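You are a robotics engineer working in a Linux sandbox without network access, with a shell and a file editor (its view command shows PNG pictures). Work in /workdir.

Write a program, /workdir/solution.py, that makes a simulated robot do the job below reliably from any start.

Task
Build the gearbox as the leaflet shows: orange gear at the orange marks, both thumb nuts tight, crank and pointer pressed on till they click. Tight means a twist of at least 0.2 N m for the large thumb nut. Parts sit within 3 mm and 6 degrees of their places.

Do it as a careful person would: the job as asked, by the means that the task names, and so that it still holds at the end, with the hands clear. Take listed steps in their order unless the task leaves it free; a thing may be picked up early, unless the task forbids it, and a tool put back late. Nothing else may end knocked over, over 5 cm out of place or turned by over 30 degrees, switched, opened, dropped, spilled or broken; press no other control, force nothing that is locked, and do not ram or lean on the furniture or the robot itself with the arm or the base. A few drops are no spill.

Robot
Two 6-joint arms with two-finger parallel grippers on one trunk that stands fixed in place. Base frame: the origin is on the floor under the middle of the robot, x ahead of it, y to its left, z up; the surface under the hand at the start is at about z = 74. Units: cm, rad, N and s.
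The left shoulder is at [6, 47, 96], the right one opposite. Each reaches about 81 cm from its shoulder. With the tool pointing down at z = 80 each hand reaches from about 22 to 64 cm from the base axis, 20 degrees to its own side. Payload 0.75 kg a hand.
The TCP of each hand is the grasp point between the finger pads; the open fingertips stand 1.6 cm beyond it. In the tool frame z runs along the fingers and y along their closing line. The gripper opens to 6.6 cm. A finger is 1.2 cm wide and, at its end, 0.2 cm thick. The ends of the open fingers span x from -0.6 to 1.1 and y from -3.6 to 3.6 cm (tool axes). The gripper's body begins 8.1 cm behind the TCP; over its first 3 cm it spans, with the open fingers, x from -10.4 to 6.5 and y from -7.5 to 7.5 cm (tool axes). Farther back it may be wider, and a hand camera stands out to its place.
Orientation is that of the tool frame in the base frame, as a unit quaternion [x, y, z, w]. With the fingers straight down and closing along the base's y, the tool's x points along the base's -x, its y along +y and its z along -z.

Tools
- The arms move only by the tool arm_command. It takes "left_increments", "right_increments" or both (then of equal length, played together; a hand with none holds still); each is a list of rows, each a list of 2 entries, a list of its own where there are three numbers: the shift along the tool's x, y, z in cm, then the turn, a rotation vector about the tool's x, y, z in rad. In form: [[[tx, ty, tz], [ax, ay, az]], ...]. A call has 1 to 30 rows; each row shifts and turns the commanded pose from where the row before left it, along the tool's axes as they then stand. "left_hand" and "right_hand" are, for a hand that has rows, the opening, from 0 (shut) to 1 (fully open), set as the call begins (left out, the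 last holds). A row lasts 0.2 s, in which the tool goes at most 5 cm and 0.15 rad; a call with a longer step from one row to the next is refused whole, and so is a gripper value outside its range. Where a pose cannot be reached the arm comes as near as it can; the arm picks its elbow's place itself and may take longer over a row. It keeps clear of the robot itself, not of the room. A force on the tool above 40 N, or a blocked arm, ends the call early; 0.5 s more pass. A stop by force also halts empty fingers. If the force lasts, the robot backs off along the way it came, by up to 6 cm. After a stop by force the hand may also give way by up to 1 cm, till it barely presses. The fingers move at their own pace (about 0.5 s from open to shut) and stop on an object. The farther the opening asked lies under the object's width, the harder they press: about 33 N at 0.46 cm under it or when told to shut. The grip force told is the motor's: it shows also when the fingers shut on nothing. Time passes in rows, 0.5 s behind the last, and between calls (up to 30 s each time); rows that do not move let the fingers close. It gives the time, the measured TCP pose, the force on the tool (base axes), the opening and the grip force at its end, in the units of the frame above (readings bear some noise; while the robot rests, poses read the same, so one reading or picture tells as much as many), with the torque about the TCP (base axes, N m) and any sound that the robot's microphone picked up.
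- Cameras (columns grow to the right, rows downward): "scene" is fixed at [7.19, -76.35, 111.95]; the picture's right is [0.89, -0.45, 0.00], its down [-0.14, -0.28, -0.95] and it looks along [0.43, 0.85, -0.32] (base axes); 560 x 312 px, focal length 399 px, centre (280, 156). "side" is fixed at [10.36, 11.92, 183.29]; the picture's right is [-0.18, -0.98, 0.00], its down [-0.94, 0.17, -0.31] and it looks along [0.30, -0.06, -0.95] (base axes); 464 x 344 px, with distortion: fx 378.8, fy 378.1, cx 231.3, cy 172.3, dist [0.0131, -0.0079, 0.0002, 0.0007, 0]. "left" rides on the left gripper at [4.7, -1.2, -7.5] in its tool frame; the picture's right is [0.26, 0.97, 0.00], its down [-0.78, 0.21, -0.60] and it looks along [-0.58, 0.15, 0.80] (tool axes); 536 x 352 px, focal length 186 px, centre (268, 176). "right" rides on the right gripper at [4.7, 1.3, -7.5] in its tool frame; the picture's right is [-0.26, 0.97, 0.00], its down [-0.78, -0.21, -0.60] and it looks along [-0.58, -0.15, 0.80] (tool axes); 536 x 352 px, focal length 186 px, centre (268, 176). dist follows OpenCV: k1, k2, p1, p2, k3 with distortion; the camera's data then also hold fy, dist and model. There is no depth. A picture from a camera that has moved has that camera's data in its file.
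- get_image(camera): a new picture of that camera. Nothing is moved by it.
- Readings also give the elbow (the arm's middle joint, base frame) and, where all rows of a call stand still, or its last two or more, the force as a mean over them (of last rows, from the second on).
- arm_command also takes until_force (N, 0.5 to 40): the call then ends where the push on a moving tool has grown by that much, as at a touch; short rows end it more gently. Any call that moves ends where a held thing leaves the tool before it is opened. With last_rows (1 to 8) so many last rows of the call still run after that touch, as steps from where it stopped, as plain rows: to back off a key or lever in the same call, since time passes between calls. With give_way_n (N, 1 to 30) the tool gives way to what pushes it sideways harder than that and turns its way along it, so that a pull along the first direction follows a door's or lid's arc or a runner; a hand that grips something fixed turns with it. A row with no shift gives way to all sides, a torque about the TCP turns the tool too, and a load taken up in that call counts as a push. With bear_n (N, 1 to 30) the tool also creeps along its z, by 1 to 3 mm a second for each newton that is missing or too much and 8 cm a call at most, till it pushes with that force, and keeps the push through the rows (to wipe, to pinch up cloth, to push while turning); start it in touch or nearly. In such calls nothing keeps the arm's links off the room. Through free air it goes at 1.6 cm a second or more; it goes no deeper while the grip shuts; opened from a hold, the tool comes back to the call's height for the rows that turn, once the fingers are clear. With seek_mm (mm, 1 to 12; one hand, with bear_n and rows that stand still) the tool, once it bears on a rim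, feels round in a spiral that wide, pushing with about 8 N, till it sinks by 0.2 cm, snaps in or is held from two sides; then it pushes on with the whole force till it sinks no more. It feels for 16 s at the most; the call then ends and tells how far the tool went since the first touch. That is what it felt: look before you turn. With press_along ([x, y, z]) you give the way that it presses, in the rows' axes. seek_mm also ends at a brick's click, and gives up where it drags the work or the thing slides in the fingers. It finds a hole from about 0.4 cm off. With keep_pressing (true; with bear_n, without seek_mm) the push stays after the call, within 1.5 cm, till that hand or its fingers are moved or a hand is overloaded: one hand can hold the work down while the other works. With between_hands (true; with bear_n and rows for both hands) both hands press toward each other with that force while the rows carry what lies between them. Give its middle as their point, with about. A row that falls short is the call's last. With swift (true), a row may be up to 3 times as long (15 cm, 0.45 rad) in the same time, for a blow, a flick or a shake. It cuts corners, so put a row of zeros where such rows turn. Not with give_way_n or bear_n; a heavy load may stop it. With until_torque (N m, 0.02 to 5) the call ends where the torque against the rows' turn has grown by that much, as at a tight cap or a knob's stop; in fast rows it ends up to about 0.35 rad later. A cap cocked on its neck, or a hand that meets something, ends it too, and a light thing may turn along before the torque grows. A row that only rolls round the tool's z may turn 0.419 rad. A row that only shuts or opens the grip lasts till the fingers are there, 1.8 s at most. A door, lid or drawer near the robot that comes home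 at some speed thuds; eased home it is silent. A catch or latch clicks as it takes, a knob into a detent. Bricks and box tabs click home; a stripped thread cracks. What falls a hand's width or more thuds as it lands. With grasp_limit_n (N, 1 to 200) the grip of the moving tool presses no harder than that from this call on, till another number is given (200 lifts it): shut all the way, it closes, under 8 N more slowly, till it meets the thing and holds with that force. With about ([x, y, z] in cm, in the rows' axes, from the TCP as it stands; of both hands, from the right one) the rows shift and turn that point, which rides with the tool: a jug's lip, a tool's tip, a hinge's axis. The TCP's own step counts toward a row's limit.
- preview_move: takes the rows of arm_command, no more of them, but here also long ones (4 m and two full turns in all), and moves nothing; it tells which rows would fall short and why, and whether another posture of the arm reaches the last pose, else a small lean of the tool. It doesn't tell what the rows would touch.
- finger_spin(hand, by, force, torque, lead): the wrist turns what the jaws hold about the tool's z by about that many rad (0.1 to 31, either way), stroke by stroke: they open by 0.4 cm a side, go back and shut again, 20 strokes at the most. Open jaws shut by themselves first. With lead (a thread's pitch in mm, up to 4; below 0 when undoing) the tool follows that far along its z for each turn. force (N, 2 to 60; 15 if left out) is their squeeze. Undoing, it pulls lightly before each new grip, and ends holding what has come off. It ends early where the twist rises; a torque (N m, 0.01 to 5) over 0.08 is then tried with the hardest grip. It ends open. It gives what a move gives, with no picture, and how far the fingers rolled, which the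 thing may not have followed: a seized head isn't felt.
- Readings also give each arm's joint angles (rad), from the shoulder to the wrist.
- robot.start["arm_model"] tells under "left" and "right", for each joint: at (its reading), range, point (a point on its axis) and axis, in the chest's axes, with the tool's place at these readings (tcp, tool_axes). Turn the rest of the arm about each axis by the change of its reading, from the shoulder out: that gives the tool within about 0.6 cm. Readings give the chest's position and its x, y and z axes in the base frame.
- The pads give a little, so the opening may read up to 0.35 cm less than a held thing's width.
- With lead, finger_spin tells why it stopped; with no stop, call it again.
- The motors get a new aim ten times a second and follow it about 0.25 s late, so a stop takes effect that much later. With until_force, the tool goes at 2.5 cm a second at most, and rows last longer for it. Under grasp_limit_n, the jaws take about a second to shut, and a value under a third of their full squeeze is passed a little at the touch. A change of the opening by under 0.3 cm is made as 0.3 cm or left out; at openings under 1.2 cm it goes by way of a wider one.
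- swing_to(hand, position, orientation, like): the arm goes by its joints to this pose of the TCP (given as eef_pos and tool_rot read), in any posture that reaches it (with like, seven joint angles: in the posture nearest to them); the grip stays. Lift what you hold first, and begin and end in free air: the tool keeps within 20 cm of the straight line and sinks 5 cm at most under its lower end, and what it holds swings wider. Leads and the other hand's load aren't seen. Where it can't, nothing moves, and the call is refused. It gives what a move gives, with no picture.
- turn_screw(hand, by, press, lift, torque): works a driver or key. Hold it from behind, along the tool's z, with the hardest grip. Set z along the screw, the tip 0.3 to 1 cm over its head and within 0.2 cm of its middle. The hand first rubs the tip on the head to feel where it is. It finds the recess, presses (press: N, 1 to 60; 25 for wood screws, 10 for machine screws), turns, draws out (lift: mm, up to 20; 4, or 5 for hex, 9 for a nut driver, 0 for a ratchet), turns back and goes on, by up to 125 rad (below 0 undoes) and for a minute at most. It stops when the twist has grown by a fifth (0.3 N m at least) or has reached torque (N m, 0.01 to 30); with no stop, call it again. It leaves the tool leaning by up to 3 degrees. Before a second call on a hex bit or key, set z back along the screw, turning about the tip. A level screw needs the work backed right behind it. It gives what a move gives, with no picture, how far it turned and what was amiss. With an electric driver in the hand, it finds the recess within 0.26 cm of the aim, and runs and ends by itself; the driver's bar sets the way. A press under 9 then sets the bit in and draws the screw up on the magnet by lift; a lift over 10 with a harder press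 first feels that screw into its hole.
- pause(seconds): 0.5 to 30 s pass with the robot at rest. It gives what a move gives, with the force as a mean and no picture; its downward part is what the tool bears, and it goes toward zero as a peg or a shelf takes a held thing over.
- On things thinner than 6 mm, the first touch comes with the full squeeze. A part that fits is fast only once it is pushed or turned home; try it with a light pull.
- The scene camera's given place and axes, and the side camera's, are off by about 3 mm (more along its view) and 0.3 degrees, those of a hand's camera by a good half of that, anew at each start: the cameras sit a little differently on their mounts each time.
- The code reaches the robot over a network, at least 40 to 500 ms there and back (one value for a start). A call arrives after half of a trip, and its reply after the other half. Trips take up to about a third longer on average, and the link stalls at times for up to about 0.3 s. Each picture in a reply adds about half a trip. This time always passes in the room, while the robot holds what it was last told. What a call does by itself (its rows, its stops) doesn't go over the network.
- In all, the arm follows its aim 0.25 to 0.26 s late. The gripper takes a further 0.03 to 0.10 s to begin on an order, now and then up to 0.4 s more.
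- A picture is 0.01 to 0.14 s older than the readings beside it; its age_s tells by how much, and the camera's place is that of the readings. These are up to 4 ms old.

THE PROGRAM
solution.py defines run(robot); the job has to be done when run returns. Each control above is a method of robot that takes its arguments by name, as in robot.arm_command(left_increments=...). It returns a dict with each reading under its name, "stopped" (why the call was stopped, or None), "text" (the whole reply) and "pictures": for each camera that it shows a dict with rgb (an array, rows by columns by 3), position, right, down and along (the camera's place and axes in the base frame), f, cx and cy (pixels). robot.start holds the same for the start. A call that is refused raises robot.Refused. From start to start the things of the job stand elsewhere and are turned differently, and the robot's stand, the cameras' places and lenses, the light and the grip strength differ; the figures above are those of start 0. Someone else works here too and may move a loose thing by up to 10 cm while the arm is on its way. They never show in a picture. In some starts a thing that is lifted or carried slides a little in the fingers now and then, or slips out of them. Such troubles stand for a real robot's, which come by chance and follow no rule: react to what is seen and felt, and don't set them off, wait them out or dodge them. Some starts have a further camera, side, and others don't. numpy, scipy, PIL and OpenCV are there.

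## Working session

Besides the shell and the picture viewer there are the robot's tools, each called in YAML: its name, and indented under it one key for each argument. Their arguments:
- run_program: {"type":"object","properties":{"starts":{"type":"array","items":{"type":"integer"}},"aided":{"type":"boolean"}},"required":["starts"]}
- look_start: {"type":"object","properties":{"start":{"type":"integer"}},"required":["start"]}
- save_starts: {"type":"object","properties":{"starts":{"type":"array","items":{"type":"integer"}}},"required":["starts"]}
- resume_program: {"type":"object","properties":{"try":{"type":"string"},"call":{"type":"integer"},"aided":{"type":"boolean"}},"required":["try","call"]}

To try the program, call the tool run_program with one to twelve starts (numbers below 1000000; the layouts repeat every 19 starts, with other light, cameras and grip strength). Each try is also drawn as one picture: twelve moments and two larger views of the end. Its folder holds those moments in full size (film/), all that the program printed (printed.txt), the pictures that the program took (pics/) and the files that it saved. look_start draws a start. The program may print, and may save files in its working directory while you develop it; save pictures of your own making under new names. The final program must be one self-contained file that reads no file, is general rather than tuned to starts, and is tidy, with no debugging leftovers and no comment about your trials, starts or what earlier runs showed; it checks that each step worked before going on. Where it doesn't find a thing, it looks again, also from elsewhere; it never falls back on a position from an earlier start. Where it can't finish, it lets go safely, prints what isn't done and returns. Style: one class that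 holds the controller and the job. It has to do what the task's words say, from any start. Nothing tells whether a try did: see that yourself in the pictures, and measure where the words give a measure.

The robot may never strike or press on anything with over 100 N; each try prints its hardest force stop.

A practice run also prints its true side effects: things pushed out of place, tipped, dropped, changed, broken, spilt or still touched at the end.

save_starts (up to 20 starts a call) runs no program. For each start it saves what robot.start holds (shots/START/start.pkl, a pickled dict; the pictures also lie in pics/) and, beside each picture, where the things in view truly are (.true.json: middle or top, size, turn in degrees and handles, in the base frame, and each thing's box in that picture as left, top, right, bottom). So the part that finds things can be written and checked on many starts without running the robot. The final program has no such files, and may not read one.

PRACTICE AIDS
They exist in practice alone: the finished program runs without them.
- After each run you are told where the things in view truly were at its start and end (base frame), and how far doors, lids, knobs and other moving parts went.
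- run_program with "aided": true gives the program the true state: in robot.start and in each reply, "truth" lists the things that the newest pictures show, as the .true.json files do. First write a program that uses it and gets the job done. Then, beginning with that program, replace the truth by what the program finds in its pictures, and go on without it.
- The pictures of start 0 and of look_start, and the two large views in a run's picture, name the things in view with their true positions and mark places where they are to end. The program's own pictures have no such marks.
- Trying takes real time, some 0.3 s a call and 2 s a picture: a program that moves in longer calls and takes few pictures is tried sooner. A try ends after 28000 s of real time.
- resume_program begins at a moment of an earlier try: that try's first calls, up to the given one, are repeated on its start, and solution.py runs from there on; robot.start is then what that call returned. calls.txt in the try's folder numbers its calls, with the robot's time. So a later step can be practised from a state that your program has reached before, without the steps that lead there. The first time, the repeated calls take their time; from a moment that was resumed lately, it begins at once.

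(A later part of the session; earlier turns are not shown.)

```bash
cd /workdir; cat src/e_find.py
```

```text
    # ------------------------------------------------------------ finding

    def ground(self, view, pixel, level):
        """Where a pixel's ray meets a level."""
        camera = view.camera
        ray = camera[:3, :3] @ np.r_[(pixel - view.centre) / view.f, 1]
        return camera[:3, 3] + ray * (level - camera[2, 3]) / min(ray[2], -1e-3)

    def known_pixels(self, view, without=None):
        """For each pixel the number of the colour that known parts should give it."""
        out = np.zeros(view.free.shape, np.uint8)
        for part in self.in_view(view, 70.):
            if without is None or without is not part and without is not part.parent:
                drawn = paint(view, part.shape.looks, inverse(view.camera) @ self.pose_of(part), out.shape)
                out[drawn > 0] = drawn[drawn > 0]
        return out

    def could_lie_at(self, place):
        before = self.leaflet is None or apply(inverse(self.leaflet), place)[2] > 0 or abs(apply(inverse(self.leaflet), place)[0]) > 30
        return before and (AREA[0] < place[:2]).all() and (place[:2] < AREA[1]).all()

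    def in_range(self, view, place):
        """Whether a place is seen near and steeply enough to tell things apart."""
        ray = view.camera[:3, 3] - place
        return np.linalg.norm(ray) < min(46, 1.75 * ray[2])

    def blobs(self, view, kind):
        """Windows on the patches of a part's colour that no known part accounts for; notes which pixels can tell."""
        known = self.known_pixels(view, self.base if kind is self.base.shape else None)
        view.usable = (view.free > 0) & ~grown((known > 0) & ((known != COLOURS.index('dark')) | (kind.colour == 'dark')), 3)
        for colour in {'yellow', 'green', 'blue', 'orange', 'white' if kind is self.base.shape else 'blue'}:
            if all(part.shows != colour for part in kind.looks):
                view.usable &= ~view.masks[colour][0]
        floor = view.masks['wood'][0] | view.masks['pale'][0] | grown(known, 2)
        found = []
        for mask in view.masks[kind.colour]:
            mask = mask & view.usable
            joined = cv2.morphologyEx(mask.astype(np.uint8), cv2.MORPH_CLOSE if kind.colour == 'seal' else cv2.MORPH_OPEN, np.ones((2, 2)))
            _, labels, boxes, middles = cv2.connectedComponentsWithStats(joined)
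            for label in np.flatnonzero(boxes[1:, 4] > 25) + 1:
                place = self.ground(view, middles[label], kind.level + .7)
                seen = apply(inverse(view.camera), place)
                size = 2 * kind.radius * view.f / seen[2]
                if not (self.in_range(view, place) and .25 < boxes[label, 2:4].max() / size < 2.4 and self.could_lie_at(place)):
                    continue
                blob = filled(grown(labels == label, 1) & mask, kind.colour == 'seal') & view.usable
                around = grown(blob, 6) & ~grown(blob, 3) & (view.free > 0)
                if floor[around].sum() < .55 * around.sum():
                    continue
                width = min(1.1 * boxes[label, 2:4].max() + size, 700)
                zoom, corner = 90 / width, middles[label] - width / 2
                cut = lambda picture: cv2.warpAffine(picture.astype(np.float32), np.c_[zoom * np.eye(2), (.5 - corner) * zoom - .5], (90, 90))
                others = {COLOURS.index(part.shows): cut(view.masks[part.shows][0]) for part in kind.looks
                          if part.shows not in (None, kind.colour)}
                found.append(Record(view=view, corner=corner, zoom=zoom, mask=cut(blob), usable=cut(view.usable) > .5, others=others,
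                                    place=place, pixel=middles[label], middle=middle_of(cut(blob)),
                                    whole=(view.free[grown(blob, 2)] > 0).all() and not (blob[0].any() or blob[:, [0, -1]].any())))
        return found

    def likeness(self, kind, blob, pose):
        """How well a part at a pose covers a blob, and how far the blob's middle lies from that of its picture."""
        drawn = paint(blob.view, kind.looks, inverse(blob.view.camera) @ pose, blob.mask.shape, blob.corner, blob.zoom)
        own = drawn == COLOURS.index(kind.colour)
        seen = own & blob.usable
        if not seen.any():
            return 0., np.zeros(2)
        both = blob.mask[seen].sum()
        value = both / (max(seen.sum(), .6 * own.sum()) + blob.mask.sum() - both)
        for number, mask in blob.others.items():
            patch = (drawn == number) & blob.usable
            value *= .7 + .3 * (mask[patch].sum() + 3) / (patch.sum() + 5)
        return value, (blob.middle - middle_of(seen)) / blob.zoom

    def guesses(self, kind, blob):
        """For each way that a part can lie, the two poses that look most like a blob."""
        found, steps = [], 48 if kind.radius > 8 else 20
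        for number, rest in enumerate(kind.rests):
            trials = []
            for step in range(1 if abs(rest[2, 2]) > .99 and not kind.symmetry else steps // (kind.symmetry or 1)):
                pose = self.resting(kind, about_z(2 * np.pi * step / steps) @ rest, blob.place, kind.level)
                for _ in range(3):
                    value, miss = self.likeness(kind, blob, pose)
                    pose = shifted(pose, blob.place - self.ground(blob.view, blob.pixel - miss, kind.level + .7))
                    if value < .1:
                        break
                trials.append(Record(value=value - .05 * (number > 0), pose=pose, centre=apply(pose, kind.centre),
                                     upright=number == 0, view=blob.view))
            found += sorted(trials, key=lambda trial: -trial.value)[:2]
        return sorted(found, key=lambda trial: -trial.value)

    def candidates(self, views, kind):
        """Where the pictures show something like a part of this kind that isn't known, the likeliest first."""
        found = [self.guesses(kind, blob)[0] for view in views for blob in self.blobs(view, kind)]
        found, places = sorted((one for one in found if one.value > .45), key=lambda one: -one.value), []
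        for one in found:
            near = [place for place in places if np.linalg.norm((place.centre - one.centre)[:2]) < max(2.6, kind.radius)]
            if not near:
                one.values = {}
                places.append(one)
            (near or [one])[0].values.setdefault(id(one.view), one.value - .45)
        return sorted(places, key=lambda place: -sum(list(place.values.values())[:3]))

    def votes(self, kind, pose, views, slack):
        """For each picture that can tell, how well it shows the part at a pose or within the slack of it, and its blob."""
        found = []
        for view in views:
            to_camera = inverse(view.camera) @ pose
            centre = apply(to_camera, kind.centre)
            if centre[2] < 5:
                continue
            pixel, scale, trials = project(view, centre[None])[0], centre[2] / view.f, []
            for blob in view.blobs:
                if np.linalg.norm(blob.pixel - pixel) * scale < .8 * kind.radius + 2 * slack:
                    shift = view.camera[:3, :2] @ self.likeness(kind, blob, pose)[1] * scale
                    value = self.likeness(kind, blob, shifted(pose, shift))[0] * math.exp(-.15 * shift @ shift / slack ** 2)
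                    trials.append((value, blob))
            if trials:
                value, blob = max(trials, key=lambda trial: trial[0])
                found.append((max(value, .25), 1. if blob.whole else .4, blob))
            elif (pick(view.usable.view(np.uint8), project(view, apply(to_camera, kind.points[::7]))[None], 0) > 0).mean() > .9:
                found.append((.25, .5, None))
        return found

    def recognise(self, views, kind, slack):
        """The poses in which the pictures agree that a part of this kind lies that isn't known, the likeliest first."""
        for view in views:
            view.blobs = self.blobs(view, kind)

        def score(pose):
            votes = np.array([vote[:2] for vote in self.votes(kind, pose, views, slack)] + [(.4, .2)])
            lowest = apply(pose, kind.points)[:, 2].min() - kind.level
            return votes[:, 0] @ votes[:, 1] / votes[:, 1].sum() - .06 * max(0, abs(lowest) - .3) ** 2 / slack

        ways = .2 * math.sqrt(kind.radius) * np.eye(3)[:2 if kind is self.base.shape else 3]
        slides = [lambda pose, size, way=way: shifted(pose, size * way) for way in ways]
        turns = [lambda pose, size, axis=axis: turned(pose, size * axis, apply(pose, kind.centre)) for axis in .2 * np.eye(3)]
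        left, found = sorted((blob for view in views for blob in view.blobs), key=lambda blob: (not blob.whole, blob.zoom)), []
        while left:
            starts = [(score(one.pose) - .03 * (not one.upright), one) for one in self.guesses(kind, left.pop(0)) if one.value > .35]
            trials = []
            for value, one in sorted(starts, key=lambda start: -start[0])[:4]:
                if value > max(.36, max(start[0] for start in starts) - .12):
                    value, pose = climb(score, one.pose, slides + turns[2:])
                    trials.append(Record(value=value - .03 * (not one.upright), pose=pose, rests=True))
                    if kind is not self.base.shape and .45 < value < .8:
                        value, pose = climb(score, pose, slides + turns)
                        trials.append(Record(value=value - .07, pose=pose, rests=False))
            best = max(trials, key=lambda trial: trial.value, default=None)
            if best and best.value > .48:
                seen = [blob for value, _, blob in self.votes(kind, best.pose, views, slack) if value > .5]
                best.centre, best.views = apply(best.pose, kind.centre), len(seen)
                found.append(best)
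                if best.value > .62:
                    left = [blob for blob in left if not any(blob.view is other.view and np.linalg.norm(blob.pixel - other.pixel) < 8 for other in seen)]
        found.sort(key=lambda one: -(one.value - .4) * min(one.views, 4) ** .5)
        return [one for k, one in enumerate(found)
                if all(np.linalg.norm((one.centre - other.centre)[:2]) > max(2, .8 * kind.radius) for other in found[:k])]

    def sight(self, view, part, pose):
        """Takes a recognised pose as a rough measurement, and fits the outline from there."""
        ray = (pose - self.pose_of(view.hand.camera))[:3, 3]
        self.pin(part, view.hand.camera, pose, [.15, .15, 1., .1, .1, .05], aligning(UP, ray / np.linalg.norm(ray)))
        self.correct(view, [part], 5)

    def map_table(self, view):
        """Notes for each square centimetre of the table that is in sight whether it shows wood or something pale."""
        seen = apply(inverse(view.camera), GRID)
        near = np.flatnonzero((seen[:, 2] > 5) & (np.linalg.norm(seen, axis=1) < 55))
        pixels = np.round(project(view, seen[near])).astype(int)
        inside = (pixels >= 0).all(1) & (pixels < view.free.shape[::-1]).all(1)
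        near, (u, v) = near[inside], pixels[inside].T
        clear = (view.free[v, u] > 0) & ~grown(self.known_pixels(view), 3)[v, u]
        near, u, v = near[clear], u[clear], v[clear]
        self.wood[near] += .5 * (2. * view.masks['wood'][0][v, u] - 1 - self.wood[near])
        self.paper[near] += .5 * (view.masks['pale'][0][v, u] - self.paper[near])

    def on_table(self, values, points):
        """What a map of the table holds at these points."""
        cells = np.clip(np.round(points[..., :2] - AREA[0]).astype(int), 0, AREA[1] - AREA[0] - 1)
        return values.reshape(AREA[1] - AREA[0])[cells[..., 0], cells[..., 1]]

    def find_leaflet(self):
        """Finds the leaflet's lower edge, behind the base, with wood before it and paper behind it."""
        along = np.arange(-20, 21, 2.)
        strips = [np.array([(x, y) for x in depths for y in ys]) for depths, ys in (
            ((-2, -1), along), ((1, 2), along), ((1, 2, 3), (-24, -23, 23, 24)))]
        places = self.pose_of(self.base)[:2, 3] + np.mgrid[10:34:.5, -18:18].reshape(2, -1).T
        best = 0.
        for heading in np.radians(np.arange(-40, 41, 2)):
            before, behind, beside = (places[:, None] + strip @ about_z(heading)[:2, :2].T for strip in strips)
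            scores = self.on_table(self.wood, before).mean(1) + self.on_table(self.paper - self.wood, behind).mean(1) / 2
            scores += .3 * self.on_table(self.wood, beside).mean(1)
            if scores.max() > best:
                best, place, yaw = scores.max(), places[scores.argmax()], heading
        if best > .9:
            self.leaflet = frame([*place, TABLE], about_z(yaw) @ about_y(LEAFLET_LEAN) @ np.array([[0, 0, -1], [-1, 0, 0], [0, 1, 0]]))

    def view_of(self, hand, target, distance, heading=0., tilt=0.):
        self.travel(hand, self.clear_pose(hand, self.viewing(hand, target, distance, heading, tilt)))
        view = self.look(hand)
        self.map_table(view)
        return view

    def find_base(self, hand):
        """Finds the base in this hand's pictures, however far it or the arm is from where it was thought to be."""
        spots = [] if self.base.pose is None else [self.base.pose[:2, 3]]
        for x, y in spots + [(47, 0), (52, 12), (40, 12), (40, -12), (52, -12), (30, 0)]:
            self.travel(hand, self.viewing(hand, np.array([x, y, TABLE]), 31., .6 * hand.side))
            view = self.photograph(hand)
            for found in self.recognise([view], self.base.shape, 1.)[:1]:
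                if self.base.pose is None:
                    self.assume(self.base, found.pose, [4, 4, .01, .001, .001, .3])
                self.sight(view, self.base, found.pose)
                if (self.base.support or 0) > .6:
                    return
        raise Unfinished('the base was not found')

    def missing(self, kind=None):
        return [part for part in self.parts if part.pose is None and (kind is None or part.shape is kind)]

    def lose(self, part):
        part.last, part.pose, part.parent, part.seat = apply(self.pose_of(part), part.shape.centre), None, None, None

    def inspect(self, kind, place):
        """Looks at a place closely from two or three sides, and takes over the parts of a kind that it recognises."""
        hand, views = self.hands[int(place[1] < 0)], []
        for heading, tilt in ((.6, .45), (-.6, .25), (0, -.15)):
            views.append(self.view_of(hand, place, 21., heading * hand.side, tilt))
            found = [one for one in self.recognise(views, kind, .4) if one.value > .6 and one.views > 1] if len(views) > 1 else []
            for part, one in zip(self.missing(kind), found):
                tilt = .03 if one.rests else .12
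                self.assume(part, one.pose, [.25, .25, .25, tilt, tilt, .1])
                self.correct(views[-1], [part], 7)
                part.found = one
            if any(np.linalg.norm(one.centre - place) < kind.radius + 2 for one in found):
                return

    def search(self, spots, views=()):
        """Takes pictures of spots on the table, each from a heading, and inspects what looks like a missing part."""
        views = list(views)
        for x, y, heading in spots:
            hand = self.hands[int(y < 0)]
            views.append(self.view_of(hand, np.array([x, y, TABLE]), 31., heading * hand.side))
            del views[-1].maps, views[-1].rgb
        for kind in {id(part.shape): part.shape for part in self.missing()}.values():
            for place in self.candidates(views, kind)[:len(self.missing(kind)) + 3]:
                known = [apply(self.pose_of(part), part.shape.centre) for part in self.parts if part.pose is not None]
                if self.missing(kind) and np.linalg.norm(known - place.centre, axis=1).min() > 2:
                    self.inspect(kind, place.centre)

    def survey(self, shift=0., views=()):
        spots = [(30, 8, .4), (46, 22, 0), (62, 22, 0), (66, 40, 0), (56, 58, .3), (45, 42, 0), (34, 58, .2), (24, 46, 0), (28, 32, .3)]
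        self.search([(x + 5 * shift, y + 4 * shift if side > 0 else min(8 - y, -2) - 4 * shift, heading + .4 * shift)
                     for side in (1, -1) for x, y, heading in spots], views)

    def find_lost(self):
        """Looks for the parts that have gone from their places, near these places."""
        for part in self.missing():
            for reach in (0, 9):
                if part.pose is None and part.last is not None:
                    x, y = np.clip(part.last[:2], (24, -55), (66, 65))
                    self.search([(x - reach, y, .5), (x + reach, y, -.3), (x, y - reach, 0), (x, y + reach, .5)][:4 if reach else 2])
            part.last = None

    def get_ready(self):
        """Learns how the cameras and joints sit, and where the base, the leaflet and the parts are."""
        views = []
        for hand in self.hands:
            self.park(hand)
            self.fit_mount(self.photograph(hand))
        for hand in self.hands[::-1]:
            self.find_base(hand)
            place = self.base.pose[:3, 3].copy()
            for ahead, distance, heading, tilt in ((14, 31, .6, .35), (0, 25, .9, .1), (0, 25, 0, 0), (0, 25, .5, .6)):
                views.append(self.view_of(hand, place + [ahead, 0, 0], distance, heading * hand.side, tilt))
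                del views[-1].maps, views[-1].rgb
                if ahead:
                    self.find_leaflet()
        self.survey(views=views)
        self.find_leaflet()
```

```bash
cd /workdir; cat src/f_plan.py src/g_hand.py
```

```text
    # ------------------------------------------------------------ planning

    def obstacles(self, without=None):
        found = [apply(self.pose_of(part), part.shape.cloud) for part in self.parts
                 if part.pose is not None and part is not without and not any(part is hand.held for hand in self.hands)]
        if self.leaflet is not None:
            sheet = np.mgrid[-LEAFLET[0] / 2 - 1:LEAFLET[0] / 2 + 1.1:2, 0:LEAFLET[1] + 1.5:2, 1:2].reshape(3, -1).T
            found.append(apply(self.leaflet, sheet))
        return np.vstack(found)

    def posture_cost(self, hand, poses):
        """How awkward tool poses, and those just above them, are for an arm; infinite out of reach."""
        cost = 3 * np.arccos(np.clip(-poses[..., 2, 2], -1, 1)) ** 2
        for lift in (0, 2.5):
            q, distance = joints_for(hand.shoulder - lift * UP, poses)
            _, lean, _, roll, pitch, twist = np.moveaxis(q, -1, 0)
            fine = (24 < distance) & (distance < STRETCH) & (.32 < pitch) & (pitch < 2.05) & (np.abs(roll) < 2.5)
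            fine &= (np.abs(twist) < 2.85) & (lean < 1.15)
            cost = cost + np.where(fine, .06 * np.maximum(distance - 56, 0) ** 2 + .06 * twist ** 2 + .15 * roll ** 2
                                   + 3 * np.maximum(.65 - pitch, 0) ** 2, np.inf)
        corners = np.vstack([part.points for part in HAND_BODY[:3]])
        lowest = (poses[..., 2, :3] @ corners.T).min(-1) + poses[..., 2, 3]
        return np.where(lowest > TABLE + .5, cost, np.inf)

    def contact_cost(self, pose, opening, points, graze):
        """How near the hand comes to the table and to the points; infinite if it touches, or its fingertips more than graze them."""
        points = apply(inverse(pose), points[np.linalg.norm(points - pose[:3, 3], axis=1) < 24])
        fingers = finger(-1, opening) + finger(1, opening)
        cost = 0.
        for part in fingers + HAND_BODY:
            fine = part is fingers[0] or part is fingers[3]
            gap = apply(pose, part.points)[:, 2].min() - TABLE + .3 * fine
            if len(points):
                gap = min(gap, depth_in(part, points).min())
            gap = gap * 4 + .3 if fine else gap
            if gap < .5 - 4 * graze * fine:
                return np.inf
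            cost += max(0, 2 - gap) ** 2
        return cost

    def best_pose(self, costs, poses, opening, points, graze=0.):
        """The whole cost and the number of the best of the tool poses, whose postures cost so much."""
        best = np.inf, None
        for number in np.argsort(costs):
            if costs[number] >= best[0]:
                break
            cost = costs[number] + self.contact_cost(poses[number], opening, points, graze)
            if cost < best[0]:
                best = cost, number
        return best

    def alike(self, part, pose):
        """The poses in which a part lies just as in this one."""
        count = part.shape.symmetry or 24
        return np.array([spun(pose, 2 * np.pi * k / count) for k in range(count)])

    def resting(self, kind, rot, spot, level=TABLE):
        return frame(np.r_[spot[:2] - (rot @ kind.centre)[:2], level - (kind.points @ rot[2]).min()], rot)

    def free_places(self, part, rots):
        """Poses with these orientations in which the part would rest on the bare table, clear of all else."""
        others = self.obstacles(part)[:, :2]
        found = []
        for spot in np.mgrid[22:64:5, -40:50:6].reshape(2, -1).T:
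            if self.on_table(self.wood, ring(2, spot, 8)).min() < .3:
                continue
            near = others[np.linalg.norm(others - spot, axis=1) < part.shape.radius + 3]
            for rot in rots:
                pose = self.resting(part.shape, rot, spot)
                own = apply(pose, part.shape.cloud[::5])[:, :2]
                if self.on_table(self.wood, own).min() > .3 and np.linalg.norm(own[:, None] - near, axis=2).min(initial=9) > 2.5:
                    found.append(pose)
        return found

    def stopovers(self, part):
        """Places where the part could be set down to be gripped anew, each as the poses that lie alike."""
        rots = [about_z(heading) @ rest for rest in part.shape.stable
                for heading in ROUND[::36 if rest[2, 2] > .99 and not part.shape.symmetry else 3]]
        return [self.alike(part, pose) for pose in self.free_places(part, rots)]

    def plan(self, part, targets):
        """The first grip on the cheapest way to one of the targets, straight or by way of the table."""
        options = [(hand, grip) for hand in self.hands for grip in part.shape.grips]
        places = [self.alike(part, self.pose_of(part)), np.array(targets)]
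        points = self.obstacles(part)
        postures, exact, cost = {}, {}, np.zeros((len(options), 0))
        for more in (False, True):
            places += self.stopovers(part) if more else []
            for place in range(cost.shape[1], len(places)):
                for hand in self.hands:
                    mine = [k for k, option in enumerate(options) if option[0] is hand]
                    tools = places[place][None] @ np.array([options[k][1].frame for k in mine])[:, None]
                    postures.update({(k, place): row for k, row in zip(mine, self.posture_cost(hand, tools))})
                cost = np.c_[cost, [postures[k, place].min() + options[k][1].cost / 2 for k in range(len(options))]]
            while True:
                total, way = cheapest_way(cost)
                unsure = [edge for edge in way if edge not in exact]
                if not unsure:
                    break
                for k, place in unsure:
                    grip = options[k][1]
                    value, exact[k, place] = self.best_pose(postures[k, place], places[place] @ grip.frame, grip.width + .9, points)
                    cost[k, place] = value + grip.cost / 2
            if total < REGRIP + .5:
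                break
        if not way:
            return None
        (k, _), (_, place) = way[:2]
        hand, grip = options[k]
        return Record(cost=total, hand=hand, grip=grip, take=places[0][exact[k, 0]] @ grip.frame, final=place == 1, targets=places[place])

    def plan_tumble(self, part):
        """The easiest of the grips that turn a part over."""
        points, plans = self.obstacles(part), []
        for hand in self.hands:
            for grip in part.shape.tumbles:
                take = self.pose_of(part) @ grip.frame
                cost = self.best_pose(self.posture_cost(hand, take[None]), [take], grip.width + .9, points)[0] + grip.cost
                if np.isfinite(cost) and abs(take[2, 1]) < .3:
                    plans.append(Record(cost=cost, hand=hand, grip=grip, take=take, final=False))
        return min(plans, key=lambda plan: plan.cost, default=None)

    def plan_put(self, hand, targets):
        """The cost of the best of the targets for the held part, as it is held, and that target."""
        tools = targets @ inverse(hand.held.pose)
        cost, number = self.best_pose(self.posture_cost(hand, tools), tools, hand.opening + .9, self.obstacles(), graze=.3)
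        return cost, None if number is None else targets[number]

    def around(self, seat, holds, without=None):
        """For each hand and grip, the tool poses all round a seat's axis, going clockwise, and what each costs."""
        points = self.obstacles(without)
        for hand in self.hands:
            for grip in holds:
                poses = np.array([spun(seat, -angle) @ grip.frame for angle in ROUND])
                costs = self.posture_cost(hand, poses)
                for k in np.flatnonzero(np.isfinite(costs)):
                    costs[k] += self.contact_cost(shifted(poses[k], .4 * UP), grip.width + 1., points, .3)
                yield hand, grip, poses, costs

    def plan_strokes(self, nut, seat):
        """The hand, the grip and the first angle of the longest easy turn about a seat, and the length of that turn."""
        best = -np.inf, None
        for hand, grip, _, costs in self.around(self.pose_of(self.base) @ seat, nut.shape.grips, nut):
            for first in range(len(ROUND)):
                run = np.roll(costs, -first)[:21]
                values = 4 * np.log(ROUND[2:21]) - np.maximum.accumulate(run)[2:]
                if values.max() > best[0]:
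                    best = values.max(), Record(hand=hand, grip=grip, first=ROUND[first], sweep=ROUND[2 + values.argmax()])
        if best[1] is None:
            raise Unfinished(f'no hand can turn the {nut.name}')
        return best[1]

    def plan_press(self, part, top):
        """The hand and the tool's orientation that can best press on a part at this height."""
        best = np.inf, None
        for hand, _, poses, costs in self.around(self.pose_of(part), grips([(0, 0, top)], .6)):
            costs = costs + .25 * np.abs(joints_for(hand.shoulder, poses)[0] - hand.joints).sum(1)
            if costs.min() < best[0]:
                best = costs.min(), Record(hand=hand, like=poses[costs.argmin(), :3, :3])
        if best[1] is None:
            raise Unfinished(f'no hand can press on the {part.name}')
        return best[1]

    # ------------------------------------------------------------ handling

    def dropped(self, hand):
        part, hand.held = hand.held, None
        self.lose(part)
        raise Setback(f'the {part.name} slipped out of the fingers')

    def may_slide(self, hand, amount=1.):
        """Allows for the held part having slid and swivelled between the fingertips."""
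        self.loosen(hand.held, amount * np.array([.06, .02, .06, .008, .035, .015]), FINGERTIP - .5 * UP)

    def may_have_moved(self, amount=1.):
        """Allows for the base having been pushed along the table."""
        self.loosen(self.base, amount * np.array([.1, .1, 0, 0, 0, .01]))

    def refit(self, view, part, poses):
        """Starts the fit of a part's outline anew, from the likeliest of some poses."""
        others = self.in_view(view)

        def score(pose):
            part.pose = pose
            samples = self.visible_outline(view, part, others)
            if len(samples.points) < 14:
                return 0.
            pixels = project(view, apply(inverse(view.camera) @ self.pose_of(part), samples.points))
            found, clear = find_edges(view, pixels, samples.normals, samples.colours, 7)
            return np.mean((clear > .14) * np.exp(-(found / 5) ** 2))
        part.pose = max(poses, key=score)

    def check_hold(self, hand, amount=1.):
        """Looks at the held part, and finds it anew if it has slid or swivelled far between the fingertips."""
        part = hand.held
        if hand.opening < .4:
            self.dropped(hand)
        self.may_slide(hand, amount)
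        view = self.look(hand)
        if part.support is not None and part.support < .6:
            down = -self.pose_of(hand)[2, :3] * [1, 0, 1]
            self.refit(view, part, [shifted(turned(part.pose, [0, angle, 0], FINGERTIP - .5 * UP), slide * down)
                                    for slide in (0, .3, -.3) for angle in np.r_[0, np.arange(-.8, .81, .16 / part.shape.radius ** .5)]])
            self.may_slide(hand, 2.)
            self.correct(view, [part], 10)

    def steer(self, hand, goal, point, tolerance, tries=4, looks=True):
        """Moves until a point that rides on the tool is within a tolerance (x, y, z) of where goal() has it."""
        for _ in range(tries):
            self.move(hand, goal(), 4., free=True)
            if looks:
                self.check_hold(hand, .3) if hand.held else self.look(hand)
            if np.linalg.norm((apply(goal(), point) - apply(self.pose_of(hand), point)) / tolerance) < 1:
                return True
        return False

    def grasp_pose(self, part, plan):
        like = plan.take[:3, :3] if part.shape.symmetry == 0 else None
        poses = [tool_for(pose, inverse(plan.grip.frame), like) for pose in self.alike(part, self.pose_of(part))[:2]]
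        return max(poses[:max(1, part.shape.symmetry)], key=lambda pose: np.trace(pose[:3, :3].T @ plan.take[:3, :3]))

    def expect(self, hand, part):
        """Looks whether a part still lies where it was."""
        self.look(hand)
        if part.support is not None and part.support < .4:
            self.lose(part)
            raise Setback(f'the {part.name} is not where it was')

    def grasp(self, part, plan):
        hand, width = plan.hand, plan.grip.width
        above = lambda height: lambda: shifted(self.grasp_pose(part, plan), height * UP)
        self.travel(hand, above(5)(), min(WIDEST, width + (2. if part.shape.teeth else 1.1)))
        self.loosen(part, [.2, .2, .05, .01, .01, .02])
        self.expect(hand, part)
        self.steer(hand, above(2 if part.shape.teeth else 1.3), FINGERTIP, [.25, .25, .5])
        self.steer(hand, above(0), FINGERTIP, [.13, .13, .09], looks=False)
        self.expect(hand, part)
        if np.linalg.norm((above(0)() - self.pose_of(hand))[:3, 3] / [.17, .17, .12]) > 1:
            self.steer(hand, above(0), FINGERTIP, [.13, .13, .09], looks=False)
        self.set_jaws(hand, 0)
        if not width - .6 < hand.opening < width + .3:
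            self.set_jaws(hand, min(WIDEST, max(width, hand.opening) + 1.1))
            self.rise(hand, 3.)
            self.lose(part)
            raise Setback(f'the fingers missed the {part.name}')
        hand.held, part.seat = part, None
        self.attach(part, hand, [.04, .12, .04, .015, .02, .02])

    def take(self, part, plan):
        self.grasp(part, plan)
        self.rise(plan.hand, 2.5, 3.)
        self.check_hold(plan.hand)

    def aim_at(self, hand, targets, parent=None):
        """Chooses among the targets, which ride with a parent, and returns how the held part is to be put there."""
        target = self.plan_put(hand, targets)[1]
        if target is None:
            return None
        return Record(hand=hand, part=hand.held, parent=parent, like=(target @ inverse(hand.held.pose))[:3, :3],
                      seat=target if parent is None else inverse(self.pose_of(parent)) @ target)

    def seat_of(self, put):
        return put.seat if put.parent is None else self.pose_of(put.parent) @ put.seat

    def carrying_pose(self, put, height, aside=np.zeros(3)):
        target = shifted(self.seat_of(put), height * UP + aside)
        return tool_for(target, put.part.pose, put.like if put.part.shape.symmetry == 0 else None)

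    def height(self, put):
        return (self.pose_of(put.part) - self.seat_of(put))[2, 3]

    def carry(self, put, height, aside=np.zeros(3)):
        for _ in range(2):
            self.travel(put.hand, self.carrying_pose(put, height, aside))
            self.may_have_moved()
            self.check_hold(put.hand)
            if put.parent is None or self.base.support is None or self.base.support > .4:
                return
            self.may_have_moved(40.)
            self.find_base(put.hand)
        raise Setback('the base is not where it was')

    def hover(self, put, height, tolerance=.08, tries=4, aside=lambda: np.zeros(3)):
        goal = lambda: self.carrying_pose(put, height, aside())
        return self.steer(put.hand, goal, put.part.pose[:3, 3], [tolerance, tolerance, .2], tries)

    def work(self, put, aim, twist, wiggle, force=2., turns=2):
        """Twists the hand and what it holds to and fro and leads them round a small circle, under a push."""
        hand, count = put.hand, 8 * turns
        start = shifted(aim, UP * ((self.pose_of(hand) - aim)[2, 3] - .04))
        middle, poses = apply(start, hand.held.pose[:3, 3] if hand.held else FINGERTIP), []
        for row in range(1, count + 2):
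            phase, size = min(row, count) * np.pi / 4, wiggle * min(1, row / 4, max(0, count - row) / 3)
            poses.append(shifted(turned(start, twist * math.sin(phase) * UP, middle), size * np.array([math.cos(phase), math.sin(phase), 0])))
        path = joints_for(hand.shoulder, np.array(poses), STRETCH + .6)[0]
        hand.push = -force * UP
        self.follow(hand, path, push=hand.push)

    def lower(self, put, height, stride=.3, twist=0., wiggle=0., tries=3, aside=np.zeros(3)):
        """Lowers the held part to a height over its seat, working it loose where it sticks. False if it stays stuck."""
        aim, level, stalls = self.carrying_pose(put, 0, aside), self.height(put), []
        while True:
            level = max(height, level - stride)
            self.move(put.hand, shifted(aim, level * UP), max(1.5, 2 * stride))
            lag = self.height(put) - level
            if lag > .2 or lag > .1 and put.hand.force[2] > 4:
                if len(stalls) == tries or len(stalls) > 1 and stalls[-2] < min(.45, self.height(put) + .08):
                    return False
                stalls.append(self.height(put))
                self.work(put, aim, twist, wiggle * len(stalls))
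                level = self.height(put)
            elif level == height:
                return True

    def press(self, put, height, most, wiggle=0., force=4.):
        """Pushes the held part straight down to a height over its seat or to a click, as hard as it takes up to the most."""
        hand, rot, clicks, stuck, drift = put.hand, self.pose_of(put.hand)[:3, :3], self.clicks, 0, np.zeros(3)
        for _ in range(24):
            before = self.height(put)
            level = max(height - .08, before - .3)
            aim = frame(self.seat_of(put)[:3, 3] + level * UP + drift - rot @ put.part.pose[:3, 3], rot)
            self.move(hand, aim, 2., push=-force * UP)
            if wiggle and before - self.height(put) < .1:
                self.work(put, aim, 0, wiggle, force, 1)
            drift = np.clip(drift + (self.seat_of(put) - self.pose_of(put.part))[:3, 3] * [.5, .5, 0], -.25, .25)
            stalled = before - self.height(put) < .05
            stuck = stuck + 1 if stalled and force >= most else 0
            if self.height(put) < height or stuck > 1 or self.clicks > clicks:
                break
            force = np.clip(force + (3.5 if stalled else np.clip((self.height(put) - level) / self.give(hand), -8, 3.5)), 3, most)
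        return force

    def touching(self, plan, place, height=0.):
        """The tool pose with the lowest corners of the fingertips at a height over a place."""
        corner = FINGERTIP + [np.clip(-3.5 * plan.like[2, 0], -TIP_HALF, TIP_HALF), 0, 0]
        return frame(place + height * UP - plan.like @ corner, plan.like)

    def reach_over(self, plan, place, opening):
        """Brings the fingertips over a place."""
        goal, now = self.touching(plan, place, 1.), self.pose_of(plan.hand)
        if plan.hand.synced and np.linalg.norm(goal[:3, 3] - now[:3, 3]) < 3 and np.abs(goal - now)[:3, :3].max() < .3:
            self.move(plan.hand, goal, opening=opening)
        else:
            self.travel(plan.hand, goal, opening)
        self.look(plan.hand)

    def tamp(self, plan, place, forces, wiggle=0.):
        """Presses with the fingertips on a place, with one force after the other until something clicks."""
        hand, clicks = plan.hand, self.clicks
        self.steer(hand, lambda: self.touching(plan, place(), .35), FINGERTIP, [.15, .15, .3], 2)
        aim = self.touching(plan, place())
        self.move(hand, aim, 2., push=-2 * UP)
        for force in forces:
            if self.clicks > clicks or not self.lean(hand, -force * UP):
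                break
            self.work(plan, aim, 0, wiggle, force, 1)
        self.lean(hand, NO_PUSH)
        self.rise(hand, .5)
        self.may_have_moved(.5)

    def let_go(self, put, sigmas, about=None):
        hand = put.hand
        if hand.push.any():
            self.lean(hand, NO_PUSH, 2)
        hand.held = None
        self.attach(put.part, put.parent, np.zeros(6))
        self.loosen(put.part, sigmas, about)
        self.set_jaws(hand, min(WIDEST, hand.opening + 1.))

    def set_down(self, hand, targets=None):
        """Sets the held part down on the bare table, at one of the targets if that can be done."""
        put = None if targets is None else self.aim_at(hand, shifted_all(targets, .1))
        if put is None:
            put = self.aim_at(hand, shifted_all(np.vstack(self.stopovers(hand.held)), .1))
        if put is None:
            raise Unfinished(f'there is no place to set the {hand.held.name} down')
        self.carry(put, 2.)
        self.hover(put, .6, .3, 2)
        self.lower(put, -.5, .25, tries=0)
        self.let_go(put, [.1, .1, .1, .04, .04, .04])
        self.rise(hand, 4.)

    def tumble(self, part):
        """Turns a part that cannot be fitted as it lies toward upright, and lets it topple on the bare table."""
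        plan = self.plan_tumble(part)
        if plan is None:
            raise Unfinished(f'the {part.name} cannot be taken as it lies')
        self.take(part, plan)
        rots = [leaning(heading, .88 if plan.grip.tilt <= 0 else -.7) @ part.pose[:3, :3] for heading in ROUND[::3]]
        places = self.free_places(part, rots)
        self.set_down(plan.hand, [pose for pose in places if 25 < np.linalg.norm(pose[:2, 3] - plan.hand.shoulder[:2]) < 46] or places)
        self.lose(part)
```

```bash
cd /workdir; cat src/h_job.py; cat tools/hooks.py; cat tools/build.py
```

```text
    # ------------------------------------------------------------ the job

    def offset(self, part, seat):
        """How far a part is from a seat on the base: sideways, in height and in tilt."""
        pose = inverse(self.pose_of(self.base) @ seat) @ self.pose_of(part)
        return np.linalg.norm(pose[:2, 3]), pose[2, 3], tilt_of(pose)

    def enter(self, put, mouth, depth, tries=3, aside=lambda: np.zeros(3), **options):
        """Brings the held part from above into the mouth of a hole or onto a pin, at a height over its seat."""
        for _ in range(tries):
            self.hover(put, mouth + .35, aside=aside)
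            entered = self.lower(put, mouth - depth, aside=aside(), **options)
            self.may_have_moved(.5)
            self.check_hold(put.hand)
            if entered and self.height(put) < mouth - depth / 2:
                return True
            self.rise(put.hand, mouth + .4 - self.height(put), 2.)
        return False

    def twist_home(self, put):
        """Twists a bearing down its pocket, as long as it sinks."""
        aim, idle = self.carrying_pose(put, 0), 0
        self.move(put.hand, shifted(aim, .38 * UP), 1.5)
        for _ in range(7):
            before = self.height(put)
            self.work(put, aim, .24, .1 * (before > .42) * (1 + idle))
            idle = idle + 1 if before - self.height(put) < .025 else 0
            if self.height(put) < .04 or idle > (self.height(put) > .15):
                break
        self.may_have_moved(.5)
        self.check_hold(put.hand)
        return self.height(put) < .22

    def fit_lower_bearing(self, put):
        self.carry(put, 2.2)
        for _ in range(3):
            self.hover(put, .85)
            if self.twist_home(put):
                break
            self.rise(put.hand, .8, 2.)
        self.let_go(put, [.05, .05, .08, .04, .04, 0])
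        self.rise(put.hand, 1.5)

    def fit_gear(self, put):
        gear, across = put.part, self.pose_of(self.base)[:3, 1]
        aside = 2.2 * across * np.sign(across @ (put.hand.shoulder - self.seat_of(put)[:3, 3]))
        self.carry(put, 3., aside)
        self.hover(put, 2.1, .25, 2, lambda: aside)
        for _ in range(2):
            if self.enter(put, 1.47, .45, wiggle=.09) and self.lower(put, .05, twist=.2, tries=5):
                break
        self.may_have_moved(.5)
        self.check_hold(put.hand)
        if self.height(put) > .9:
            raise Setback(f'the {gear.name} did not go into its bearing')
        self.let_go(put, [.04, .04, .1, .03, .03, .1], np.array([put.seat[0, 3], 0, DECK]))
        self.rise(put.hand, 2.5)

    def fit_sleeve(self, put):
        mouth = STUD_TOP - DECK
        self.carry(put, mouth + 2)
        if not self.enter(put, mouth, .7, wiggle=.09):
            raise Setback('the sleeve did not go over its stud')
        self.lower(put, .6, 1.8, wiggle=.1)
        self.lower(put, .1, wiggle=.1)
        self.may_have_moved(2.)
        self.let_go(put, np.zeros(6))
        self.assume(put.part, put.seat, [.03, .03, .1, .003, .003, 0], self.base)
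        self.rise(put.hand, 4.)

    def fit_bridge(self, put):
        mouth = STUD_TOP - put.seat[2, 3]
        self.carry(put, mouth + 2.)
        if not self.enter(put, mouth, .7, wiggle=.09, twist=.015):
            raise Setback('the bridge did not go over the studs')
        self.lower(put, .05, .5, wiggle=.1, twist=.015)
        self.may_have_moved()
        for gear in self.gears:
            self.loosen(gear, [.02, .02, .02, .015, .015, .05], np.array([gear.seat[0, 3], 0, DECK]))
        self.check_hold(put.hand)
        self.let_go(put, [.05, .05, .15, .02, .02, .005])
        self.rise(put.hand, 4.)

    def fit_upper_bearing(self, put):
        gear = self.enter_on_shaft(put)
        force = 4.
        if self.height(put) > 1.2:
            force = max(4., self.press(put, .9, 22.) - 3)
            self.may_have_moved(.5)
            self.check_hold(put.hand)
        self.press(put, .1, 22., .1, force)
        self.may_have_moved(.5)
        self.loosen(gear, [.02, .02, .02, .02, .02, .05], np.array([gear.seat[0, 3], 0, DECK]))
        self.check_hold(put.hand)
        self.let_go(put, [.05, .05, .08, .04, .04, 0])
        self.rise(put.hand, 1.2)

    def enter_on_shaft(self, put):
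        """Sets the held part on the tip of the shaft under its seat, and returns that shaft's gear."""
        gear = min(self.gears, key=lambda gear: abs(gear.seat[0, 3] - put.seat[0, 3]))
        tip = lambda: apply(self.pose_of(gear), [0, 0, gear.shape.points[:, 2].max()]) - self.seat_of(put)[:3, 3]
        self.carry(put, tip()[2] + 1.8)
        if not self.enter(put, tip()[2], .3, aside=lambda: tip() * [1, 1, 0], wiggle=.09):
            raise Setback(f'the {put.part.name} did not go over the shaft of the {gear.name}')
        return gear

    def seat_bearing(self, bearing, seat):
        """Presses a bearing down with both fingertips, on one side of its bore and then the other, until it sits level."""
        for attempt in range(4):
            _, height, tilt = self.offset(bearing, seat)
            if height < .1 + .03 * attempt and tilt < .06 + .01 * attempt:
                return
            plan = self.plan_press(bearing, .8)
            across = np.cross(plan.like[:, 1], UP)
            top = lambda side: apply(self.pose_of(bearing), [0, 0, .8]) + .5 * side * across
            first = 1 if self.pose_of(bearing)[:3, 2] @ across < 0 else -1
            self.reach_over(plan, top(first), 1.4)
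            for side in (first, -first):
                self.tamp(plan, lambda: top(side), (12., 22.) if seat[2, 3] > DECK else (6. + 4 * attempt,), .1 + .04 * attempt)
                self.loosen(bearing, [.03, .03, .1, .04, .04, 0])
            self.move(plan.hand, shifted(self.pose_of(plan.hand), .8 * UP), opening=3.6)
            self.look(plan.hand)

    def fit_nut(self, put):
        mouth = STUD_TOP - put.seat[2, 3]
        self.carry(put, mouth + 1.8)
        if not self.enter(put, mouth, .6, wiggle=.08):
            raise Setback('the thumb nut did not go over its stud')
        self.let_go(put, np.zeros(6))
        self.assume(put.part, shifted(put.seat, .8 * UP), [.08, .08, .25, .004, .004, 0], self.base)
        self.rise(put.hand, 2.5)

    def tighten(self, nut, seat):
        """Turns a nut down stroke by stroke until it resists, then on in short steps with the hardest grip."""
        plan = self.plan_strokes(nut, seat)
        hand, opening, resists = plan.hand, plan.grip.width + 1.1, False

        def at(angle, height=.1):
            middle = np.r_[nut.pose[:2, 3], seat[2, 3] + height]
            return self.pose_of(self.base) @ frame(middle, about_z(-plan.first - angle)) @ plan.grip.frame

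        def arc(start, end, step):
            angles = np.linspace(start, end, int(abs(end - start) / step) + 2)[1:]
            return joints_for(hand.shoulder, np.array([at(angle, .15 - THREAD * angle) for angle in angles]), STRETCH + .6)[0]

        for stroke in range(int(45 / plan.sweep)):
            if not stroke or not hand.synced:
                self.travel(hand, at(0, 2.5), opening)
                self.look(hand)
            self.steer(hand, lambda: at(0, .15), FINGERTIP, [.15, .15, .2], 3)
            self.set_jaws(hand, 0)
            twists = [0.]
            if resists:
                for angle in np.arange(0, min(.75, plan.sweep), .08):
                    self.follow(hand, arc(angle, angle + .08, .04), push=-3 * UP)
                    twists.append(hand.twist)
                    if hand.twist > .55:
                        break
            elif hand.opening > plan.grip.width - .5:
                angle = plan.sweep
                resists = not self.follow(hand, arc(0, angle, .13), push=-1.5 * UP, until_torque=.15)
            self.set_jaws(hand, opening)
            nut.pose = shifted(nut.pose, -UP * min(THREAD * plan.sweep, max(0, self.offset(nut, seat)[1])))
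            self.loosen(nut, [.02, .02, .08, 0, 0, 0])
            self.may_have_moved(.5)
            self.look(hand)
            if len(twists) > 1:
                if sorted(twists)[-2] > .27 or twists[-1] > .55:
                    self.rise(hand, 3.)
                    return
                resists = False
            if hand.synced:
                self.follow(hand, arc(angle, 0, .14))
        raise Setback('the thumb nut did not get tight')

    def fit_cap(self, put):
        self.enter_on_shaft(put)
        clicks = self.clicks
        self.press(put, -.4, 18.)
        put.part.clicked = self.clicks > clicks
        self.may_have_moved(.5)
        self.check_hold(put.hand)
        self.let_go(put, [.05, .05, .08, .03, .03, .1])
        self.rise(put.hand, 2.5)

    def click_home(self, cap, seat):
        """Presses the crank or the pointer down with the shut fingers until it clicks."""
        for attempt in range(3):
            if cap.clicked:
                return
            plan, clicks = self.plan_press(cap, 1.6), self.clicks
            top = lambda: apply(self.pose_of(cap), [0, 0, 1.6])
            self.reach_over(plan, top(), 0)
            self.tamp(plan, top, np.arange(14., 27 + 5 * attempt, 4), .05 * attempt)
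            cap.clicked = self.clicks > clicks
            self.loosen(cap, [.03, .03, .3, .03, .03, .1])
            self.move(plan.hand, shifted(self.pose_of(plan.hand), 2 * UP))
            self.set_jaws(plan.hand, 3.6)
            self.look(plan.hand)
        if not cap.clicked:
            raise Unfinished(f'the {cap.name} did not click')

    def pick_up(self, parts, seat):
        """Takes one of the parts so that it can be put on a seat, with stops on the table where that needs another grip."""
        for _ in range(8):
            self.find_lost()
            for shift in (0, 1, -1):
                if all(part.pose is None or part.seat is not None for part in parts):
                    self.survey(shift)
            loose = [part for part in parts if part.pose is not None and part.seat is None]
            if not loose:
                raise Unfinished(f'no {parts[0].name} was found')
            targets = lambda: np.array([self.pose_of(self.base) @ spun(seat, angle) for angle in self.spins(parts[0])])
            loose.sort(key=lambda part: np.linalg.norm((self.pose_of(part) - targets()[0])[:3, 3]))
            plans = ((part, self.plan(part, shifted_all(targets(), .2))) for part in loose)
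            part, plan = next((pair for pair in plans if pair[1]), (loose[0], None))
            if plan is None:
                self.tumble(part)
                continue
            self.take(part, plan)
            put = self.aim_at(plan.hand, shifted_all(targets(), .2), self.base) if plan.final else None
            if put:
                put.seat = shifted(put.seat, -.2 * UP)
                return put
            self.set_down(plan.hand, None if plan.final else plan.targets)
            self.expect(plan.hand, part)
        raise Setback(f'no good grip was found on the {parts[0].name}')

    def spins(self, part):
        return (0, np.pi) if part is self.bridge else np.arange(24) * np.pi / 12

    def fit(self, step):
        """Puts one of the step's parts on its seat and checks that it sits there, in several attempts if need be."""
        for _ in range(6):
            try:
                put = self.pick_up(step.parts, step.seat)
                step.insert(put)
                self.look(put.hand)
                if step.finish and self.offset(put.part, step.seat)[0] < .6:
                    step.finish(put.part, step.seat)
                aside, height, tilt = self.offset(put.part, step.seat)
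                if aside < .4 and height < (.45 if put.part.shape.teeth else .3) and tilt < .1:
                    put.part.seat = step.seat
                    return
            except Setback as setback:
                print(f'{setback}; trying again')
                for hand in self.hands:
                    if hand.held:
                        self.set_down(hand)
        raise Unfinished(f'the {step.parts[0].name} could not be fitted')

    def steps(self):
        """The steps in the leaflet's order."""
        def step(parts, along, height, insert, finish=None):
            return Record(parts=parts, seat=frame([along, 0, height]), insert=insert, finish=finish)
        return ([step(self.bearings, x, 1.65, self.fit_lower_bearing, self.seat_bearing) for x in POCKETS]
                + [step([gear], x, 1., self.fit_gear) for x, gear in zip(POCKETS, self.gears)]
                + [step(self.sleeves, x, DECK, self.fit_sleeve) for x in STUDS]
                + [step([self.bridge], 0, 7.13, self.fit_bridge)]
                + [step(self.bearings, x, 7.63, self.fit_upper_bearing, self.seat_bearing) for x in POCKETS]
                + [step(self.nuts, x, 8.13, self.fit_nut, self.tighten) for x in STUDS]
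                + [step([cap], x, 8.9, self.fit_cap, self.click_home) for cap, x in ((self.pointer, 6.), (self.crank, -6.))])

    def done(self, step):
        return any(part.seat is not None and np.allclose(part.seat, step.seat, atol=.1) for part in step.parts)
from off import *
import os
KEYS=('time','stopped')
class Dev(GearboxBuilder):
    def __init__(s,robot):
        super().__init__(robot); s.ncall=0; s.npic=0; s.truth={}; s.moves=[]; s.t0=time.time(); s.open_log(); s.keep(robot.start)
    def open_log(s): s.f=open('log.txt','a'); os.makedirs('ov',exist_ok=True)
    def log(s,*a): print(f'[{s.ncall} {s.reply["time"]:.0f}s]',*a,file=s.f,flush=True)
    def keep(s,r):
        if r.get('truth'): s.truth=r['truth']
    def call(s,tool,**k):
        r=super().call(tool,**k); s.ncall+=1; s.keep(r)
        extra={a:b for a,b in r.items() if not any(a.startswith(p) for p in('left_','right_','chest','left joints','right joints')) and a not in('time','text','pictures','truth','stopped','stops so far') and len(a)<36}
        if r['stopped'] or extra or 'out of reach' in r['text'] or tool not in('arm_command','swing_to'): s.log('  !!',tool,r['stopped'],extra,'OUT OF REACH'*('out of reach' in r['text']))
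        return r
    def follow(s,hand,path,opening=None,**o):
        e=hand.error[:6]+hand.error[6:]; r=super().follow(hand,path,opening,**o)
        goal=links(hand.shoulder,np.array(path[-1])-e)[0]; at=links(hand.shoulder,hand.joints)[0]
        extra=''
        if hand.held and s.base.pose is not None:
            B=inverse(s.pose_of(s.base))@s.pose_of(hand.held); extra=f'part {B[:3,3].round(2)} {B[:2,2].round(2)}'
        elif np.any(o.get('push',0)): extra=f'tip {apply(inverse(s.pose_of(s.base))@s.pose_of(hand),FINGERTIP).round(2)}'
        if getattr(s,'nut',None) and np.any(o.get('push',0)):
            extra+=f' twist {hand.twist} dq6 {(joints_for(hand.shoulder,hand.command)[0]-hand.joints)[5]:.3f} open {hand.opening}'
            if len(path)<5:
                s.keep(s.robot.get_image(camera=hand.name)); s.ncall+=1; t=s.true_of(s.nut); bt=s.true_of(s.base)
                extra+=f' nut {t and (t["yaw"],t["centre"])} base {bt and bt["yaw"]}'
        s.log(f'  move {hand.name[0]} n={len(path)} err',((at-goal)[:3,3]*10).round(1),'F',hand.force.round(0),'push',np.linalg.norm(o.get('push',0)),extra)
        return r
    def photograph(s,hand):
        real=s.robot.get_image
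        def spy(**k): r=real(**k); s.keep(r); s.raw=r['pictures'][hand.name]; return r
        class P: get_image=staticmethod(spy)
        rb=s.robot; s.robot=P
        try: v=super().photograph(hand)
        finally: s.robot=rb
        s.ncall+=1; s.npic+=1; return v
    def look(s,hand):
        v=super().look(hand); cv2.imwrite(f'ov/{s.ncall:04d}.jpg',overlay(s,v),[1,88])
        s.log(f'  look {hand.name[0]}',' '.join(f'{t.name[:4]}:{t.support:.1f}' for t in s.in_view(v,32) if t.support is not None and (t.support<.75 or t is hand.held)))
        return v
    def inspect(s,kind,place):
        before=s.missing(kind); super().inspect(kind,place)
        s.log('INSPECT',before[0].name,place.round(1),'->',[(apply(s.pose_of(p),kind.centre).round(1).tolist(),round(np.degrees(tilt_of(p.pose))),round(p.found.value,2),p.found.rests,p.support and round(p.support,2)) for p in before if p.pose is not None].__repr__().replace('np.float64',''))
    def take(s,part,plan):
        s.log('TAKE',part.name,plan.hand.name,'cost',round(plan.cost,2),'grip',np.degrees(plan.grip.tilt).round(),'final',plan.final,'at',apply(s.pose_of(part),part.shape.centre).round(1),'tilt',round(np.degrees(tilt_of(s.pose_of(part)))))
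        super().take(part,plan); G=plan.grip.frame@part.pose; s.log('  in hand',G[:3,3].round(2),G[:2,2].round(2),'open',plan.hand.opening)
    def refit(s,view,part,poses):
        a=part.pose; super().refit(view,part,poses); s.log('  REFIT',part.name,(part.pose-a)[:3,3].round(2),np.degrees(turn_vector(part.pose[:3,:3]@a[:3,:3].T)).round())
    def work(s,put,aim,twist,wiggle,*a,**k):
        s.log('  work',twist,round(wiggle,2)); return super().work(put,aim,twist,wiggle,*a,**k)
    def seat_bearing(s,b,seat): s.tell(b,'BEFORE SEAT'); super().seat_bearing(b,seat)
    def tamp(s,plan,place,forces,wiggle=0.):
        s.log('  TAMP',list(forces),wiggle,'tilt',round(np.degrees(np.arccos(-plan.like[2,2])))); super().tamp(plan,place,forces,wiggle)
    def plan_strokes(s,nut,seat):
        S=super().plan_strokes(nut,seat); s.log('strokes',S.hand.name,np.degrees([S.grip.tilt,S.first,S.sweep]).round()); s.nut=nut; return S
    def lose(s,part): s.log('LOSE',part.name); super().lose(part)
    def let_go(s,put,*a,**k): s.tell(put.part,'RELEASE'); super().let_go(put,*a,**k)
    def run_steps(s,until=99,only=None):
        import traceback
        try:
            for k,step in enumerate(s.steps()[:until]):
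                if s.done(step) or only and k not in only: continue
                n=s.ncall; s.log('=== STEP',k,step.parts[0].name); s.nut=None; s.fit(step)
                s.tell([p for p in step.parts if p.seat is step.seat][0],f'DONE {k} in {s.ncall-n} calls'); s.save(f's{k+1}')
        except Exception: s.log(traceback.format_exc()); print(traceback.format_exc()[-300:])
    def other(s,cam,tag=''):
        r=s.robot.get_image(camera=cam); s.ncall+=1; s.keep(r); P=r['pictures'][cam]; cv2.imwrite(f'ov/{s.ncall:04d}_{cam}.jpg',P['rgb'][...,::-1],[1,92]); return P
    def true_of(s,part):
        name=[n for n,L in groups(s).items() if any(p is part for p in L)]
        T=[t for t in s.truth if name and t['name']==name[0]]
        if not T: return None
        c=apply(s.pose_of(part),part.shape.centre); t=min(T,key=lambda t:np.linalg.norm(c-t['centre']))
        return t
    def tell(s,part,tag=''):
        t=s.true_of(part); P=s.pose_of(part); B=inverse(s.pose_of(s.base))@P
        s.log(tag,part.name,'in base',B[:3,3].round(2),'axis',B[:2,2].round(3),'| est',apply(P,part.shape.centre).round(2),'| true',t and (t['centre'],t['tilt'],t['foot_top_z']))
    def save(s,name):
        d={k:v for k,v in s.__dict__.items() if k not in('robot','f','raw')}; pickle.dump(d,open(f'{name}.pkl','wb')); s.log('SAVED',name,s.ncall)
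    @classmethod
    def load(c,robot,path):
        s=c.__new__(c); s.__dict__.update(pickle.load(open(path,'rb'))); s.robot=robot; s.open_log(); return s
import glob,sys
def source(): return ''.join(open(f).read() for f in sorted(glob.glob('/workdir/src/[a-z]_*.py')))
def module():
    import types
    m=types.ModuleType('gb'); sys.modules['gb']=m; s=source(); open('/tmp/gb.py','w').write(s); exec(compile(s,'/tmp/gb.py','exec'),m.__dict__); return m
```

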